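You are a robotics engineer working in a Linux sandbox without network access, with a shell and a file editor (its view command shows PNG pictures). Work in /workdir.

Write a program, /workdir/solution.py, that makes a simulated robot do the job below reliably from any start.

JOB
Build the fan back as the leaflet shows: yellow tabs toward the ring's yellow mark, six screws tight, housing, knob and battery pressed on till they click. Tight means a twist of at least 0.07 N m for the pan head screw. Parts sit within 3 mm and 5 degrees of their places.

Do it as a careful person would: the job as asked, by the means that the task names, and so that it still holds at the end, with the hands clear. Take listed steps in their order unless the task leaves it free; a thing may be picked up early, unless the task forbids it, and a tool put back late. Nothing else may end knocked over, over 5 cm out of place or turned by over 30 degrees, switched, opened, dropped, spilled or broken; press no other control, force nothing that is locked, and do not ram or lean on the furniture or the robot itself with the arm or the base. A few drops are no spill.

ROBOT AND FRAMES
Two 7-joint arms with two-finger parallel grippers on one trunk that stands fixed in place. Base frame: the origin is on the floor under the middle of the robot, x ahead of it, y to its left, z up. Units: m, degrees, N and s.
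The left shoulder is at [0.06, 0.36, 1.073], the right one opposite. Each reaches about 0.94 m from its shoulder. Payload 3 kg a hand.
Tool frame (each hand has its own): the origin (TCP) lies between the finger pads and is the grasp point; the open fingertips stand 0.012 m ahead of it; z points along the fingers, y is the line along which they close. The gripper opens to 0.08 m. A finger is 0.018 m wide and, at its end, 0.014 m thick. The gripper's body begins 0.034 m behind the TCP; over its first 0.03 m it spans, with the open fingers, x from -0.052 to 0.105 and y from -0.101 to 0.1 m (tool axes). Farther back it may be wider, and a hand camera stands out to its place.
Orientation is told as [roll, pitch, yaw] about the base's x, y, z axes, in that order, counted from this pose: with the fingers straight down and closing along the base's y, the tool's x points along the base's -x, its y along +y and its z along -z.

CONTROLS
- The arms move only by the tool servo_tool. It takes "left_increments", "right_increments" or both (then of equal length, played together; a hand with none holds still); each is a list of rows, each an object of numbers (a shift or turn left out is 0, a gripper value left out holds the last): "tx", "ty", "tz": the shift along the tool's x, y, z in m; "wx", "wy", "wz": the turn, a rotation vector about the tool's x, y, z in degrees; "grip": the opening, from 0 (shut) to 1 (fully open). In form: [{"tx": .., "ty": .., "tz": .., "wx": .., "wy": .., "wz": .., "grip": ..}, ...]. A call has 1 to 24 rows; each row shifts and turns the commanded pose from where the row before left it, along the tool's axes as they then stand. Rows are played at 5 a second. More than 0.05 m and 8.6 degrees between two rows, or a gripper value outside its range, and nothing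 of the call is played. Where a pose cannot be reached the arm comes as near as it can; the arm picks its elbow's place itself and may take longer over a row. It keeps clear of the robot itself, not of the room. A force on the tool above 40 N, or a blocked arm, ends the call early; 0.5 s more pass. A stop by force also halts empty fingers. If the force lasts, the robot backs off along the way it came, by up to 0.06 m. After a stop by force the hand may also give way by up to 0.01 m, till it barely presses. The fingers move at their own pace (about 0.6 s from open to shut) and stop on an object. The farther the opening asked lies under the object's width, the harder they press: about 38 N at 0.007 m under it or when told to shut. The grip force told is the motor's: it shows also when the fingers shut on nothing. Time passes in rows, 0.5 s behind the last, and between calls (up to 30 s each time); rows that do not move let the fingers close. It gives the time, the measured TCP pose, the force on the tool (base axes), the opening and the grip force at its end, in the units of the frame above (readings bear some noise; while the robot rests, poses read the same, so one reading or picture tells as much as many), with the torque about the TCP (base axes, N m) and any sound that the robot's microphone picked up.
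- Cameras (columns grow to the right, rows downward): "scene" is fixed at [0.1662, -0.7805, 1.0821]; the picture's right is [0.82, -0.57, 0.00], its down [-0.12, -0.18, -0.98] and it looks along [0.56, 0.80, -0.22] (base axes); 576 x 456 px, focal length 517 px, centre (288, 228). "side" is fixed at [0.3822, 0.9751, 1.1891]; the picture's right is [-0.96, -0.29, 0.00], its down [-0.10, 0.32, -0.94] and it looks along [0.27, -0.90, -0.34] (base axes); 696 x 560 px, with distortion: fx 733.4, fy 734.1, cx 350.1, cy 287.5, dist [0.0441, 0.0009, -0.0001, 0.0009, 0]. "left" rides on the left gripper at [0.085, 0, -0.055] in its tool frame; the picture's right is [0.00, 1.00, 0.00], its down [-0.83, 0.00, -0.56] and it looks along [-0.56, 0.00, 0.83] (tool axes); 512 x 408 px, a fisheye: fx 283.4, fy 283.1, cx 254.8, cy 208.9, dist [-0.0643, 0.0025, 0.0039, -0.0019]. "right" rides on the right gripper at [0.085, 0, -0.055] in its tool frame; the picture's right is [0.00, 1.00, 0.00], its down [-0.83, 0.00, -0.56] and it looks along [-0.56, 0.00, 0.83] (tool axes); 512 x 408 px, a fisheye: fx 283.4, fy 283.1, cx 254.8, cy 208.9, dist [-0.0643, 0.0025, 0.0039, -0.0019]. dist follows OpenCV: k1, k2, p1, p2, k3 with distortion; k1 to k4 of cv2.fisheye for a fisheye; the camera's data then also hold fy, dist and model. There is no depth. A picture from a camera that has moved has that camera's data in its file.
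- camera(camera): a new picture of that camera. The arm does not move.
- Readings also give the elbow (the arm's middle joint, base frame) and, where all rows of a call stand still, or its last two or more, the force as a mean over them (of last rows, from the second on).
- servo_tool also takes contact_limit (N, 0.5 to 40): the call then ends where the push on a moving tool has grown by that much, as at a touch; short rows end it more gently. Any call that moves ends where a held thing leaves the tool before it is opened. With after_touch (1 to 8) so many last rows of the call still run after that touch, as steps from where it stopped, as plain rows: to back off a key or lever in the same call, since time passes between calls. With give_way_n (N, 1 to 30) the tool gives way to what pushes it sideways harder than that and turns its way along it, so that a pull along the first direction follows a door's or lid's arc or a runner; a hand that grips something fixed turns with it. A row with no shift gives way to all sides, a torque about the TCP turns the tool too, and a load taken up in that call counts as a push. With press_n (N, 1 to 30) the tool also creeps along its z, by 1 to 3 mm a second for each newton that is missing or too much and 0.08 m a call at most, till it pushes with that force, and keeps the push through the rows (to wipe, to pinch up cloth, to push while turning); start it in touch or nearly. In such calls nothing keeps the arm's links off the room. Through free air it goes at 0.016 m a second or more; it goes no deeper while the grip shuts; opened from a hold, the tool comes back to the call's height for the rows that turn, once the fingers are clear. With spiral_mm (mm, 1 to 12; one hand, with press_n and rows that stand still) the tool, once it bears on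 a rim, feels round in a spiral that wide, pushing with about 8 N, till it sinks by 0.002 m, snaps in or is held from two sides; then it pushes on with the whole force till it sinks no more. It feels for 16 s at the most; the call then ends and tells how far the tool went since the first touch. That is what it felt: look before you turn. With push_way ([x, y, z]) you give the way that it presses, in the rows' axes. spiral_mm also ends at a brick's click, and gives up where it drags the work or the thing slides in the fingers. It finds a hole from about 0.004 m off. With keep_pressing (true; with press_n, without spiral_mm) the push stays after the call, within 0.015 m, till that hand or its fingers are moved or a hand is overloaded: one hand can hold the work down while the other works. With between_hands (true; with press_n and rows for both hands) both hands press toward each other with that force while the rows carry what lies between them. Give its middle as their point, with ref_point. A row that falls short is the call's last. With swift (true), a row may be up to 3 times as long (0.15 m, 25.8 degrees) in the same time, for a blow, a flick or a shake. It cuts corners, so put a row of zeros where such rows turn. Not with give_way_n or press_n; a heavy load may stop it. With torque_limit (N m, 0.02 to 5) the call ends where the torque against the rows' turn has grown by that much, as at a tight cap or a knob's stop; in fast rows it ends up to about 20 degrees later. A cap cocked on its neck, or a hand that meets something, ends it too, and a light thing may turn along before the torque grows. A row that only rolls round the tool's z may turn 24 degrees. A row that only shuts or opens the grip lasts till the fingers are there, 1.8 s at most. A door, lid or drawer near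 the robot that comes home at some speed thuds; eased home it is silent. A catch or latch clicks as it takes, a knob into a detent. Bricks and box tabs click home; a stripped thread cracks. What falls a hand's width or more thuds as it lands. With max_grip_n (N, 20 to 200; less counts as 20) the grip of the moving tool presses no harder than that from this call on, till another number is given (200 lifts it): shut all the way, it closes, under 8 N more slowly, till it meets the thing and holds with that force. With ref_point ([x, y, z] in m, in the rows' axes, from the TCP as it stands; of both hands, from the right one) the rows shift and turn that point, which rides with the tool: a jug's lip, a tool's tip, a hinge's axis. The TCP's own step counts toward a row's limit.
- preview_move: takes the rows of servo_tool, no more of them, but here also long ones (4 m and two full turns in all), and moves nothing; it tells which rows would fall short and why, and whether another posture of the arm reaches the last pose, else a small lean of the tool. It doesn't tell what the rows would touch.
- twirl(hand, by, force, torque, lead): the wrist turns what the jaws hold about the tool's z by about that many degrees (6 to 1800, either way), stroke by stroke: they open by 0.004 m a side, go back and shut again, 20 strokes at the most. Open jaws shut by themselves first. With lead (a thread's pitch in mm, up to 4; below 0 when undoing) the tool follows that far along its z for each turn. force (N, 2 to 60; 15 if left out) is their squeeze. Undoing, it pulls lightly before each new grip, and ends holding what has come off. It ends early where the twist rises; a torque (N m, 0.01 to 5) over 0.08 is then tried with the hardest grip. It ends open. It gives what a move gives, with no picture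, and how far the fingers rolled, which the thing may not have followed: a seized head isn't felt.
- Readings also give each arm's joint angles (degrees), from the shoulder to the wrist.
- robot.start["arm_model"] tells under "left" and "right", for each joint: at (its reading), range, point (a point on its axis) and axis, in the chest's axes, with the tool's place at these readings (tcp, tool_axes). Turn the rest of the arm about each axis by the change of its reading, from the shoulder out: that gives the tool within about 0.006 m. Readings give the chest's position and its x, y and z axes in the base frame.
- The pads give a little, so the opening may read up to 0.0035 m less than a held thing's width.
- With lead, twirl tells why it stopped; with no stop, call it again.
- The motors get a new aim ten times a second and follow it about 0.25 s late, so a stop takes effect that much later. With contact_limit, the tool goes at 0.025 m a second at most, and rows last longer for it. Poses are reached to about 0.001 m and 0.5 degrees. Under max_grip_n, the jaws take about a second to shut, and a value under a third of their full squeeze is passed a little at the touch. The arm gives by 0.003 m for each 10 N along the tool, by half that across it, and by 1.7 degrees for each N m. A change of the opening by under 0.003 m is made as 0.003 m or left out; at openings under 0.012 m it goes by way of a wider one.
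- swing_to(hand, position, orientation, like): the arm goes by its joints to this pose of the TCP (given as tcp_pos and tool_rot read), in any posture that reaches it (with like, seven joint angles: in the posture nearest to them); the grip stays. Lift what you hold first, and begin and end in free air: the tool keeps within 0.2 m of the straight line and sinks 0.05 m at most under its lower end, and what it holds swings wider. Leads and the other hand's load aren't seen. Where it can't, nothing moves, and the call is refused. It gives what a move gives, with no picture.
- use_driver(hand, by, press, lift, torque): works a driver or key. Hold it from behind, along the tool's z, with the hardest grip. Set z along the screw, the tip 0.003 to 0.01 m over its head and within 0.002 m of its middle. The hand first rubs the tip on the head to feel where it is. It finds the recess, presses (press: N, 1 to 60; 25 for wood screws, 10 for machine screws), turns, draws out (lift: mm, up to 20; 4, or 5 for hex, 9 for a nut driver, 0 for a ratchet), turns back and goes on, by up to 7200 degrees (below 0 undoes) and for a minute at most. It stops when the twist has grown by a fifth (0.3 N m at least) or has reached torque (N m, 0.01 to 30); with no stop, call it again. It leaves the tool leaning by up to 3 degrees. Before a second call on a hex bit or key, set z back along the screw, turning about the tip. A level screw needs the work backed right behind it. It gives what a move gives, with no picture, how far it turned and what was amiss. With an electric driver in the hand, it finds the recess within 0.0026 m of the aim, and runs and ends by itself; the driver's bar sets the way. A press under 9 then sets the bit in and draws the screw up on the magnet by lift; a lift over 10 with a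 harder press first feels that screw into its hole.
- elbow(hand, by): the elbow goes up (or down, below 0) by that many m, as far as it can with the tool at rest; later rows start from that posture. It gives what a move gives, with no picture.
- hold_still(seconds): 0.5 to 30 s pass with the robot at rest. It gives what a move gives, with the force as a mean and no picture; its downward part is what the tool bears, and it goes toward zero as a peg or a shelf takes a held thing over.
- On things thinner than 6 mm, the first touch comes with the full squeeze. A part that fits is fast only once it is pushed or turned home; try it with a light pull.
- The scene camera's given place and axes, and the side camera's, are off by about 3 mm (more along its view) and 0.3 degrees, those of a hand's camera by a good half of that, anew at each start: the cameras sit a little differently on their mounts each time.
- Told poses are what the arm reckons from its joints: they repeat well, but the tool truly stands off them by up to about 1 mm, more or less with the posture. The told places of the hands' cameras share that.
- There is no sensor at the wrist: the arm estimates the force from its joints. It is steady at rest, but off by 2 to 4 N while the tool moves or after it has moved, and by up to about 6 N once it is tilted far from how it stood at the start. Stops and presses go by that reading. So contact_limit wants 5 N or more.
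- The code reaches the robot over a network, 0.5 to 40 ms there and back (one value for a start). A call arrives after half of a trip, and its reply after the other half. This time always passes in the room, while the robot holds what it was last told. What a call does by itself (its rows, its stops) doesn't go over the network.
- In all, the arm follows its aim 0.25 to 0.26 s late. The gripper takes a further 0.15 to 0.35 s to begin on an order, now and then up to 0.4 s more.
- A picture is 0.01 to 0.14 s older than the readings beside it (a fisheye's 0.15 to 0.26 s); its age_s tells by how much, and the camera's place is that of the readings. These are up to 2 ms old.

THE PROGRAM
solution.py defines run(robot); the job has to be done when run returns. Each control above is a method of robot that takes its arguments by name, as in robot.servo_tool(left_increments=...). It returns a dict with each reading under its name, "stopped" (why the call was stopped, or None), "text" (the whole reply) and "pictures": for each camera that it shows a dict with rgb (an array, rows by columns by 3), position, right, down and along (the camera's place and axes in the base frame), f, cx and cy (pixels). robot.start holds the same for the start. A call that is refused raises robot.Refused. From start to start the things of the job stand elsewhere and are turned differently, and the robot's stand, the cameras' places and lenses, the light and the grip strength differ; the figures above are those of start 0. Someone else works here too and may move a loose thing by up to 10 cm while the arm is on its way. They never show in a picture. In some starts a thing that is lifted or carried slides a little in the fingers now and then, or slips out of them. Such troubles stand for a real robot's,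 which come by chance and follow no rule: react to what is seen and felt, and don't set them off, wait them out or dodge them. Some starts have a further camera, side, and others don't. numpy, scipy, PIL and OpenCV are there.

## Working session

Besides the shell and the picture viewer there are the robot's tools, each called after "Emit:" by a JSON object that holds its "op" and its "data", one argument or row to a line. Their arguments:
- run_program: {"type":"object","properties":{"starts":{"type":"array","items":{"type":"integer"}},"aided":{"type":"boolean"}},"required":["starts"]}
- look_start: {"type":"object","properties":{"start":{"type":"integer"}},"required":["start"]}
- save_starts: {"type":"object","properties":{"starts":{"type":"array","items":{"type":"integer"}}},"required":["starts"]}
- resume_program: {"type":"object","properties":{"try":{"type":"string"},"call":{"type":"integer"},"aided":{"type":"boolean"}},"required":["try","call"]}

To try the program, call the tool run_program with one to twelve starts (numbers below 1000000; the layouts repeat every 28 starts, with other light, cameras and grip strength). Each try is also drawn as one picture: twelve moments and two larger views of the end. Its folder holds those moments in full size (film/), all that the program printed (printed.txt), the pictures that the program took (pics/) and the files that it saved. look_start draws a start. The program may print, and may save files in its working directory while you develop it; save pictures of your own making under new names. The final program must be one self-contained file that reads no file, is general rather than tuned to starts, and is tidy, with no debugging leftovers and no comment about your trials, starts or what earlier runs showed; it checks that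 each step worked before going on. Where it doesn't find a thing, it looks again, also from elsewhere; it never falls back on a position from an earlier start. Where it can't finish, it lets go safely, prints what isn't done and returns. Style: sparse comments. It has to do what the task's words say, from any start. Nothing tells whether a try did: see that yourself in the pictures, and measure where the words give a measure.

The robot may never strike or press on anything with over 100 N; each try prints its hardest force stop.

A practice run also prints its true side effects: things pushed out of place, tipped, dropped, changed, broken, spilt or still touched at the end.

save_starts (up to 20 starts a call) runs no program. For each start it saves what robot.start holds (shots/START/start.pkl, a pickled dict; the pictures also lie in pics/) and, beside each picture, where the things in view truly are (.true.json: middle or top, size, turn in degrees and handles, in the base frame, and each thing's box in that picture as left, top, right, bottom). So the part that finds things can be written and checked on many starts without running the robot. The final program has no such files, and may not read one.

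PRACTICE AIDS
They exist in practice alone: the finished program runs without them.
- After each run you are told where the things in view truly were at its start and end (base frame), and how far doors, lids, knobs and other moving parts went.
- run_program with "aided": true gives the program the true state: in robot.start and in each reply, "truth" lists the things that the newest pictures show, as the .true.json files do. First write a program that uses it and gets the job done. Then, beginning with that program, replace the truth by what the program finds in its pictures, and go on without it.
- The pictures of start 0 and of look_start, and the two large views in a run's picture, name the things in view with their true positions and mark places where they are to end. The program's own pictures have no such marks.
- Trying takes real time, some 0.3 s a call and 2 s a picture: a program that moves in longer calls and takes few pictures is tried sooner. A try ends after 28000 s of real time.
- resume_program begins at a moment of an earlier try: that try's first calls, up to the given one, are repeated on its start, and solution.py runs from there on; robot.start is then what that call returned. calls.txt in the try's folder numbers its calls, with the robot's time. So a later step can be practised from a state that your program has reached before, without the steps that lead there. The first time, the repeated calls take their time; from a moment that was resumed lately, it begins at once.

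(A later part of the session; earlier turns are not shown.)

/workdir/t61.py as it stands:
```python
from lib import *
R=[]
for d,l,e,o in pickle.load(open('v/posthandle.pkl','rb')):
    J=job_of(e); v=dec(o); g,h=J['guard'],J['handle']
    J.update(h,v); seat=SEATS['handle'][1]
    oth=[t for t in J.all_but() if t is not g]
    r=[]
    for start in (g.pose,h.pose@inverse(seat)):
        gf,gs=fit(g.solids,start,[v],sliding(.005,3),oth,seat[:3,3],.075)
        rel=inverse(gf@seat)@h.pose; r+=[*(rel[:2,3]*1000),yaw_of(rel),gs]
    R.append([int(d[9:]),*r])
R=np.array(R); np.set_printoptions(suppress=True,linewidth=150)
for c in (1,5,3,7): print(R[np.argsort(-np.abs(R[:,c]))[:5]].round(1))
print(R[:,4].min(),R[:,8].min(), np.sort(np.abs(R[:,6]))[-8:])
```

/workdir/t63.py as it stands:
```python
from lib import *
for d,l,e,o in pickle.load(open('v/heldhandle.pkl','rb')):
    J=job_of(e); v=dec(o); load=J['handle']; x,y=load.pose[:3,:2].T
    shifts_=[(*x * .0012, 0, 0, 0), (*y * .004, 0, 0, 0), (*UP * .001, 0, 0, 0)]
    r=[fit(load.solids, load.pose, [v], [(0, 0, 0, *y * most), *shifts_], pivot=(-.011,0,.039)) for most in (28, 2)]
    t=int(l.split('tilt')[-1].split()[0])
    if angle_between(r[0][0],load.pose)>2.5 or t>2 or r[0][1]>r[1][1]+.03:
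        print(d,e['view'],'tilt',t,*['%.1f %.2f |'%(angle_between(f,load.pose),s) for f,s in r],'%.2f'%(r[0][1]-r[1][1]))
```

```bash
cd /workdir && export OMP_NUM_THREADS=1 OPENBLAS_NUM_THREADS=1; sed -n 126,398p prog/b_wsight.py
```

```text
def unhidden(view, points, others):
    """1 at the points of a horizontal grid that none of the others hides."""
    clear = np.ones(points.shape[:2], np.uint8)
    for thing in others:
        frame = thing.pose
        for solid in thing.solids:
            corners = apply(frame, solid.points)
            if corners[:, 2].max() > points[0, 0, 2] - 0.002:
                corners[:, 2] = np.maximum(corners[:, 2], points[0, 0, 2] - 0.003)
                cv2.fillConvexPoly(clear, shadow(view, corners, points), 0, shift=4)
    return clear


def votes(views, points, colour, others):
    """For each point, how many views show that colour, the mat, and anything at all."""
    return sum(view.sample(np.dstack([view.colours[colour], view.colours['mat'], view.open_pixels]), points)
               * unhidden(view, points, others)[..., None] for view in views)


def off_mat(views, points, others):
    """Where the views show neither the mat nor one of the others, specks aside."""
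    _, mat, seen = np.moveaxis(votes(views, points, 'mat', others), 2, 0)
    return ndimage.binary_opening(mat < 0.4 * seen, np.ones((5, 5)))


def backdrop(points, foreign, behind):
    """Wedges that cover what stands at the back of the mat, such as the leaflet."""
    wedges = []
    for line, taken in zip(points[::3], foreign[::3] & (points[::3, :, 0] > behind)):
        if taken.any():
            x, y, _ = line[taken.argmax()]
            wedges.append(Solid([(x + back, y + side, BENCH + up) for side in (-0.02, 0.02)
                                 for back, up in ((-0.005, 0), (0.17, 0.27), (0.2, 0.27), (0.2, 0))]))
    return wedges


# The colours of each kind's cross-sections, by their height in mm.
CUES = {
    'block': [(12, 'blue')], 'full stand': [(62, 'wood'), (135, 'orange'), (160, 'yellow'), (212, 'orange')],
    'ring': [(20, 'grey'), (27.4, 'yellow')],
    'guard': [(66, 'yellow'), (66, 'grey')], 'housing': [(14, 'grey')], 'battery': [(16, 'grey'), (38, 'grey')],
    'handle': [(1.5, 'grey'), (39, 'grey')], 'knob': [(10, 'orange')],
}


def likely_poses(kind, views, centre, half, floor, others, count=4):
    """The best matches of a kind's cross-sections with the colours seen."""
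    cell, yaws = 0.003, np.arange(0, 360, 10 if kind != 'knob' else 360)
    radius = radius_of(SHAPES[kind]) + 0.012
    scores = 0
    for height, colour in CUES[kind]:
        points = plane_points(centre, half, cell, floor + height / 1000)
        seen = votes(views, points, colour, others)
        seen = seen[..., 0] / (seen @ np.float32([0.7, 1.7, 0.3]) + 0.1)
        patch = plane_points((0, 0), (radius, radius), cell, height / 1000)
        inside = np.any([solid.distance(patch) < 0 for solid in SHAPES[kind]
                         if solid.tone and (solid.tone == YELLOW) == (colour == 'yellow')], 0)
        border = ndimage.binary_dilation(inside, iterations=3) & ~inside
        pattern = (inside / inside.sum() - border / border.sum()).astype(np.float32)
        middle = (len(pattern) // 2,) * 2
        scores += np.array([cv2.filter2D(seen, -1, cv2.warpAffine(
            pattern, cv2.getRotationMatrix2D(middle, -float(yaw), 1), pattern.shape)) for yaw in yaws])
    scores /= len(CUES[kind])
    for _ in range(count):
        k, row, column = np.unravel_index(scores.argmax(), scores.shape)
        yield flat([*points[row, column, :2], floor], yaws[k]), scores[k, row, column]
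        scores[np.abs(wrap(yaws - yaws[k])) < 45, max(row - 6, 0):row + 7, max(column - 6, 0):column + 7] = -1


def best_views(views, point, count=4):
    seeing = [view for view in views if view.sample(view.open_pixels, point[None, None])[0, 0] > 0.5]
    return sorted(seeing, key=lambda view: length(view.eye - point))[:count]


def find(kind, views, centre, half, floor, others):
    """The pose of a thing of that kind in the region."""
    solids, results = SHAPES[kind], []
    for frame, match in likely_poses(kind, views, centre, half, floor, others):
        if match > (0.3 if kind in PARTS else 0.2):
            for shift in (max(0.01, radius_of(solids) / 10), 0.006):
                frame, score = fit(solids, frame, best_views(views, frame[:3, 3]), sliding(shift, 7), others)
            results.append((score + 0.3 * match, score, match, frame))
    if results:
        _, score, match, frame = max(results, key=lambda result: result[0])
        note('find', kind, [np.round(r[1:3], 2).tolist() for r in results])
        if score > (0.45 if kind in ('guard', 'ring') else 0.53):
            return frame
    return NOWHERE


def unexplained(kind, views, centre, half, cell, others):
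    """A grid in space, how surely something of the kind's colour is at each point, and its height over the others."""
    grid = np.array([plane_points(centre, half, cell, height) for height in np.arange(BENCH, BENCH + 0.17, cell)])
    colour = CUES[kind][0][1]
    alike = [thing for thing in others if colour == 'grey' or thing.kind in ('driver', 'stand', 'backdrop')]
    total = 0
    for view in views:
        free, colours = view.open_pixels.copy(), view.colours
        for thing in alike:
            for solid in thing.solids[thing.kind in ('jig', 'guard'):]:
                view.blank(free, apply(thing.pose, solid.points))
        free = cv2.erode(free, np.ones((5, 5)))
        like = ndimage.grey_opening(colours[colour], 4)
        unlike = colours['mat'] + colours['wood'] if colour == 'grey' else 1 - like
        total += view.sample(np.dstack([like * free, unlike * free]), grid.reshape(-1, *grid.shape[2:]))
    relief = Relief(others)
    heights = grid[..., 2] - relief.layers[1][tuple(np.moveaxis(relief.cells(grid[0]), -1, 0))]
    return grid, (total[..., 0] / (total @ (1, 4) + 1)).reshape(heights.shape) * (heights >= 0), heights


def stray_spots(kind, views, centre, half, others):
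    """Up to three places where something of the kind's colour lies that is none of the others."""
    grid, filled, heights = unexplained(kind, views, centre, half, 0.005, others)
    amount = ndimage.grey_opening((filled * (heights < (0.1 if kind == 'guard' else 0.02))).max(0), 2) ** 3
    for _ in range(3):
        smooth = ndimage.gaussian_filter(amount, 1 if kind == 'knob' else 3)
        if smooth.max() > 0.08:
            peak = grid[0].reshape(-1, 3)[smooth.argmax()]
            near = amount * (length(grid[0] - peak) < min(1.8 * radius_of(SHAPES[kind]), 0.13))
            yield np.average(grid.reshape(-1, 3), 0, (near * filled ** 3).ravel())
            amount -= near


def fill_poses(kind, grid, filled, random):
    """For each attitude, the poses in which the kind best fills what is filled in the grid."""
    solids = [solid for solid in SHAPES[kind] if kind != 'guard' or solid.tone == YELLOW]
    middle = np.array({'guard': (-0.08, 0, 0.065), 'handle': (-0.011, 0, 0.023)}.get(kind, middle_of(kind)))
    cell = grid[1, 0, 0, 2] - grid[0, 0, 0, 2]
    probes = random.uniform(-1, 1, (40000, 3)) * min(radius_of(solids) + 0.012, 0.07)
    depth = np.min([solid.distance(probes + middle) for solid in solids], 0)
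    probes = np.vstack([probes[(-0.006 < depth) & (depth < 0)][:150], probes[(0.002 < depth) & (depth < 0.009)][:150]])
    weights = np.append(np.ones(len(probes) - 150), np.full(150, -0.4))
    for axes in (RESTS[name][:3, :3] for name in attitudes(kind)):
        yaws = random.uniform(0, 360, (3000, 1))
        offsets = random.choice(probes[:-150], (3000, 1)) @ axes.T @ turn(-yaws * UP)
        trials = np.hstack([random.choice(grid[filled > 0.7 * filled.max()], 3000) - offsets[:, 0], yaws])
        for spread in 0.75 ** np.arange(10):
            trials = random.normal(trials, spread * np.array((0.008, 0.008, 0.008, 10)))
            points = probes @ axes.T @ turn(-trials[:, 3:] * UP) + trials[:, None, :3]
            scores = weights @ ndimage.map_coordinates(filled, ((points - grid[0, 0, 0]) / cell).T[::-1], order=1)
            trials = np.tile(trials[np.argsort(-scores)[:25]], (20, 1))
        leans = (0, -11, 11) if kind == 'guard' else (0,)
        for yaw, *lean in product(range(0, 360, 90 if kind == 'knob' else 180), leans, leans, [0]):
            yield flat(trials[0, :3], trials[0, 3] + yaw) @ pose(axes=turn(lean) @ axes) @ pose(-middle)


def find_stray(kind, views, close_ups, spot, others, random):
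    """The pose of a part that lies near the spot in any attitude."""
    solids, relief, results = SHAPES[kind], Relief(others), [(0, NOWHERE)]
    motions = np.diag((0.006, 0.006, 0.006, 10, 10, 10))
    grid, filled, _ = unexplained(kind, views + close_ups * 2, spot, (radius_of(solids) + 0.03,) * 2, 0.002, others)
    for frame in fill_poses(kind, grid, filled, random) if filled.any() else ():
        for allowed, doubt in ((motions[[0, 1, 2, 5]], 0.45), (motions, 0.49)):
            frame = fit(solids, frame, close_ups, allowed, others, middle_of(kind))[0]
            score = np.mean([fit(solids, frame, [view], sliding(0.002), others)[1] for view in close_ups])
            count = sum(len(visible_outline(view, solids, frame, others)[0]) for view in close_ups)
            points = apply(frame, shape_points(kind))
            if score > doubt + 0.03 and relief.gaps(points)[3] < 0.008 and points[:, 2].min() > BENCH - 0.005:
                results.append(((score - doubt) * count ** (1 if kind == 'knob' else 0.3), settled(kind, frame)))
                note('fallen', kind, frame, score, count, results[-1][0])
    return max(results, key=lambda result: result[0])[1]


def label_is_reversed(view, battery):
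    """The battery's taller and bluer line of lettering belongs on its +y half."""
    top = view.sample(view.rgb, apply(battery, plane_points((0, 0), (0.02, 0.018), 0.0003, 0.044)))
    ink = ndimage.white_tophat(top, (1, 21, 1)).mean(1)
    halves = np.array_split(ink - np.percentile(ink, 15, 0) + 1e-6, 2)
    return np.argmax([half[:, 2].sum() / half[:, 1].max() for half in halves]) == 0


def rose_with_bit(before, after):
    """Whether what lies on both sides of the driver's tip has moved with the hand between two views."""
    def texture(view, tool):
        light = view.sample(view.log.mean(2), apply(pose(tool[:3, 3], turn(UP * tool_angles(tool)[2])), points))
        return (light - cv2.GaussianBlur(light, (0, 0), 4)).ravel()
    points = np.vstack([plane_points((0.008, side), (0.016, 0.012), 0.001, -0.196) for side in (-0.02, 0.02)])
    textures = [texture(before, before.tool), texture(after, after.tool), texture(after, before.tool)]
    _, moved, stayed = np.corrcoef(textures)[0]
    note('likeness', moved.round(2), stayed.round(2))
    return moved > stayed


def metal_map(view, points, support, others):
    """How grey each point looks against what it lies on (the mat if support is None), and where that shows."""
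    cell = points[0, 1, 0] - points[0, 0, 0]
    clear = unhidden(view, points, others)
    if support is not None:
        fittings = [solid for solid in support.solids[1:] if solid.tone != DARK]
        clear &= unhidden(view, points, [Thing(support.kind, support.pose, fittings)])
        corners = apply(support.pose, shape_points('ring') if support.kind == 'ring' else support.solids[0].points)
        top = shadow(view, corners[corners[:, 2] > top_of(support) - 0.005], points)
        clear &= cv2.fillConvexPoly(np.zeros_like(clear), top, 1, shift=4)
    clear = cv2.erode(clear, np.ones((int(0.0024 / cell) + 2 | 1,) * 2, np.uint8)) > 0
    clear &= view.sample(view.open_pixels, points) > 0.99
    rgb = view.sample(view.rgb, points) + 3
    if support is not None and support.kind in ('guard', 'ring') and clear.any():
        pale = ndimage.grey_opening(rgb.min(2) - np.ptp(rgb, axis=2), int(0.0012 / cell) | 1)
        usual = max(np.percentile(pale[clear], 75), 0.12 * np.exp(view.daylight))
        return np.clip(pale / usual - 1, 0, 0.85) * clear, clear
    colour = 'mat' if support is None else 'blue' if support.kind == 'block' else 'wood'
    ground = clear & (view.sample(view.colours[colour], points) > 0.9)
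    if ground.sum() < 50:
        return np.zeros(clear.shape, np.float32), ground
    tint = rgb / rgb.sum(2, keepdims=True)
    usual = np.median(tint[ground], 0)
    return np.clip((tint - usual) @ (1 / 3 - usual) / np.sum((1 / 3 - usual) ** 2), 0, 0.85) * clear, clear


def top_of(support):
    return BENCH if support is None else support.place[2] + support.solids[0].points[:, 2].max()


def screw_spots(views, centre, half, support, others):
    """Places where the views show a speck of metal, the clearest first."""
    points = plane_points(centre, half, 0.001, top_of(support) + 0.003)
    metal, weight = 0, 1e-6
    for view in views:
        grey, clear = metal_map(view, points, support, others)
        worth = clear * (view.eye[2] - BENCH) ** 2 / length(points - view.eye) ** 5 / 20
        metal, weight = metal + cv2.GaussianBlur(grey, (0, 0), 1.5) * worth, weight + worth
    metal = metal / (weight + 0.05)
    labels, _ = ndimage.label(metal > 0.33)
    spots = []
    for number, area in enumerate(ndimage.find_objects(labels), 1):
        amount = metal[area] * (labels[area] == number)
        if amount.sum() > 12 and max(amount.shape) < 42:
            spots.append((amount.sum(), np.tensordot(amount, points[area], 2) / amount.sum()))
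    note('spots', [int(s[0]) for s in spots])
    return [spot for _, spot in sorted(spots, key=lambda item: -item[0])]


def fit_screw(view, spot, support, others, likely='lying screw'):
    """The pose of a screw near the spot, and how well it matches."""
    floor = top_of(support)
    points = plane_points(spot, (0.03, 0.03), 0.0003, floor + 0.003)
    metal, clear = metal_map(view, points, support, others)
    clear &= ~ndimage.maximum_filter(ndimage.minimum_filter(metal > 0.35, 40), 70)
    nearby = cv2.GaussianBlur(metal * clear, (0, 0), 9) * np.exp(-(length(points - spot) / 0.025) ** 2)
    if nearby.max() < 0.12:
        return None, 0.0
    middle = np.append(points.reshape(-1, 3)[nearby.argmax(), :2], floor)
    clear &= length(points - middle) < 0.018

    def placed(x, build):
        return build(middle + (x[0] / 1000, x[1] / 1000, 0), *np.multiply(x[2:], 10))

    def mismatch(x, build=lying_screw):
        drawn = np.zeros(metal.shape, np.uint8)
        for solid in SHAPES['screw']:
            corners = np.maximum(apply(placed(x, build), solid.points), (-np.inf, -np.inf, floor))
            cv2.fillConvexPoly(drawn, shadow(view, corners, points), 255, cv2.LINE_AA, 4)
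        drawn = cv2.GaussianBlur(drawn.astype(np.float32), (0, 0), 1.5)
        if not drawn[clear].any():
            return 0.0
        return -np.corrcoef(drawn[clear], metal[clear])[0, 1] * (drawn[clear].sum() / drawn.sum()) ** 0.3

    x, y, heading = min(([*turn(UP * yaw)[:2, 0], yaw / 10] for yaw in range(0, 360, 15)), key=mismatch)
    starts = [([x, y, heading], lying_screw, 0), ([x * 4, y * 4, heading + 18], lying_screw, 0),
              ([0, 0], inverted_screw, 0)]
    if support is not None and support.kind == 'block':
        offsets = (apply(support.pose, np.array(BLOCK_HOLES) / 1000) - middle)[:, :2] * 1000
        starts += [(offset, standing_screw, 0.04) for offset in offsets if length(offset) < 14]
    results = []
    for start, build, bonus in starts:
        result = minimize(mismatch, start, (build,), 'Nelder-Mead', options={
            'initial_simplex': np.vstack([start, start + np.eye(len(start))]), 'xatol': 0.03, 'fatol': 1e-3})
        if build is not standing_screw or length(result.x - start) < 6:
            results.append((placed(start if build is standing_screw else result.x, build), bonus - result.fun))
    note('screw fit', [round(r[1], 2) for r in results])
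    return max(results, key=lambda result: result[1] + 0.03 * (attitude('screw', result[0]) == likely))
```

```bash
cd /workdir && export OMP_NUM_THREADS=1 OPENBLAS_NUM_THREADS=1 && sed -i 's/pivot=(-.011,0,.039)/pivot=BAR/' t63.py && echo "print(R[:,1].mean(),np.sort(R[:,1]).round(1))" >> t61.py; (ulimit -v 3500000; timeout 550 python3 t63.py) & (ulimit -v 3500000; timeout 550 python3 t61.py > v/o64.txt 2>&1); wait; cat v/o64.txt
```

```text
043_start13 39 tilt 3 2.9 0.67 | 2.8 0.66 | 0.00
043_start19 39 tilt 6 6.4 0.63 | 3.1 0.54 | 0.09
044_start194 89 tilt 2 3.5 0.57 | 0.0 0.51 | 0.06
044_start194 91 tilt 3 1.6 0.63 | 2.8 0.69 | -0.06
048_start196 102 tilt 5 7.0 0.61 | 0.7 0.48 | 0.13
048_start197 66 tilt 4 3.2 0.72 | 3.1 0.73 | -0.01
048_start197 68 tilt 20 21.0 0.63 | 2.8 0.30 | 0.33
049_start240 66 tilt 0 7.0 0.34 | 0.0 0.35 | -0.02
049_start240 68 tilt 4 4.1 0.64 | 3.1 0.64 | 0.00
053_start280 118 tilt 6 6.1 0.62 | 3.1 0.52 | 0.10
053_start281 92 tilt 0 9.6 0.60 | 2.3 0.65 | -0.05
053_start289 122 tilt 3 1.3 0.52 | 1.2 0.53 | -0.01
053_start306 63 tilt 10 9.0 0.67 | 2.6 0.45 | 0.22
[[289.    4.1  -0.6  -0.7   0.7   4.1  -0.7  -0.6   0.7]
 [243.    1.8  -0.3   0.1   0.7   1.7  -0.3  -0.    0.7]
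 [300.    1.7  -0.1   0.2   0.7   1.6  -0.1   0.3   0.7]
 [232.    1.6  -0.2   0.1   0.7   1.5  -0.1   0.    0.7]
 [281.    1.5  -0.   -0.8   0.7   1.7   0.1  -1.2   0.7]]
[[289.    4.1  -0.6  -0.7   0.7   4.1  -0.7  -0.6   0.7]
 [243.    1.8  -0.3   0.1   0.7   1.7  -0.3  -0.    0.7]
 [281.    1.5  -0.   -0.8   0.7   1.7   0.1  -1.2   0.7]
 [300.    1.7  -0.1   0.2   0.7   1.6  -0.1   0.3   0.7]
 [288.    1.5   0.3   0.2   0.7   1.6   0.4   0.2   0.7]]
[[194.    1.4  -0.2  -2.7   0.7   1.4   0.   -2.9   0.7]
 [236.    0.8  -0.6   1.2   0.7   0.8  -0.7   1.4   0.7]
 [281.    1.5  -0.   -0.8   0.7   1.7   0.1  -1.2   0.7]
 [289.    4.1  -0.6  -0.7   0.7   4.1  -0.7  -0.6   0.7]
 [193.    1.3   0.3  -0.7   0.7   1.4   0.2  -0.7   0.7]]
[[194.    1.4  -0.2  -2.7   0.7   1.4   0.   -2.9   0.7]
 [236.    0.8  -0.6   1.2   0.7   0.8  -0.7   1.4   0.7]
 [281.    1.5  -0.   -0.8   0.7   1.7   0.1  -1.2   0.7]
 [210.    1.4  -0.3   0.6   0.7   1.4  -0.3   0.7   0.7]
 [193.    1.3   0.3  -0.7   0.7   1.4   0.2  -0.7   0.7]]
0.6528788941024328 0.654527303552617 [0.59168899 0.6289361  0.67844151 0.68385744 0.69705952 0.75888192 0.79080053 0.88571305]
1.199958692315963 [0.2 0.4 0.5 0.6 0.6 0.7 0.7 0.8 0.8 0.8 0.9 0.9 1.  1.1 1.1 1.1 1.1 1.1 1.1 1.1 1.1 1.1 1.1 1.1 1.2 1.2 1.2 1.2 1.2 1.2 1.2 1.2 1.3 1.3 1.3 1.3 1.3
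 1.3 1.3 1.3 1.3 1.3 1.3 1.3 1.4 1.4 1.4 1.4 1.4 1.4 1.5 1.5 1.5 1.5 1.6 1.7 1.8 4.1]
```

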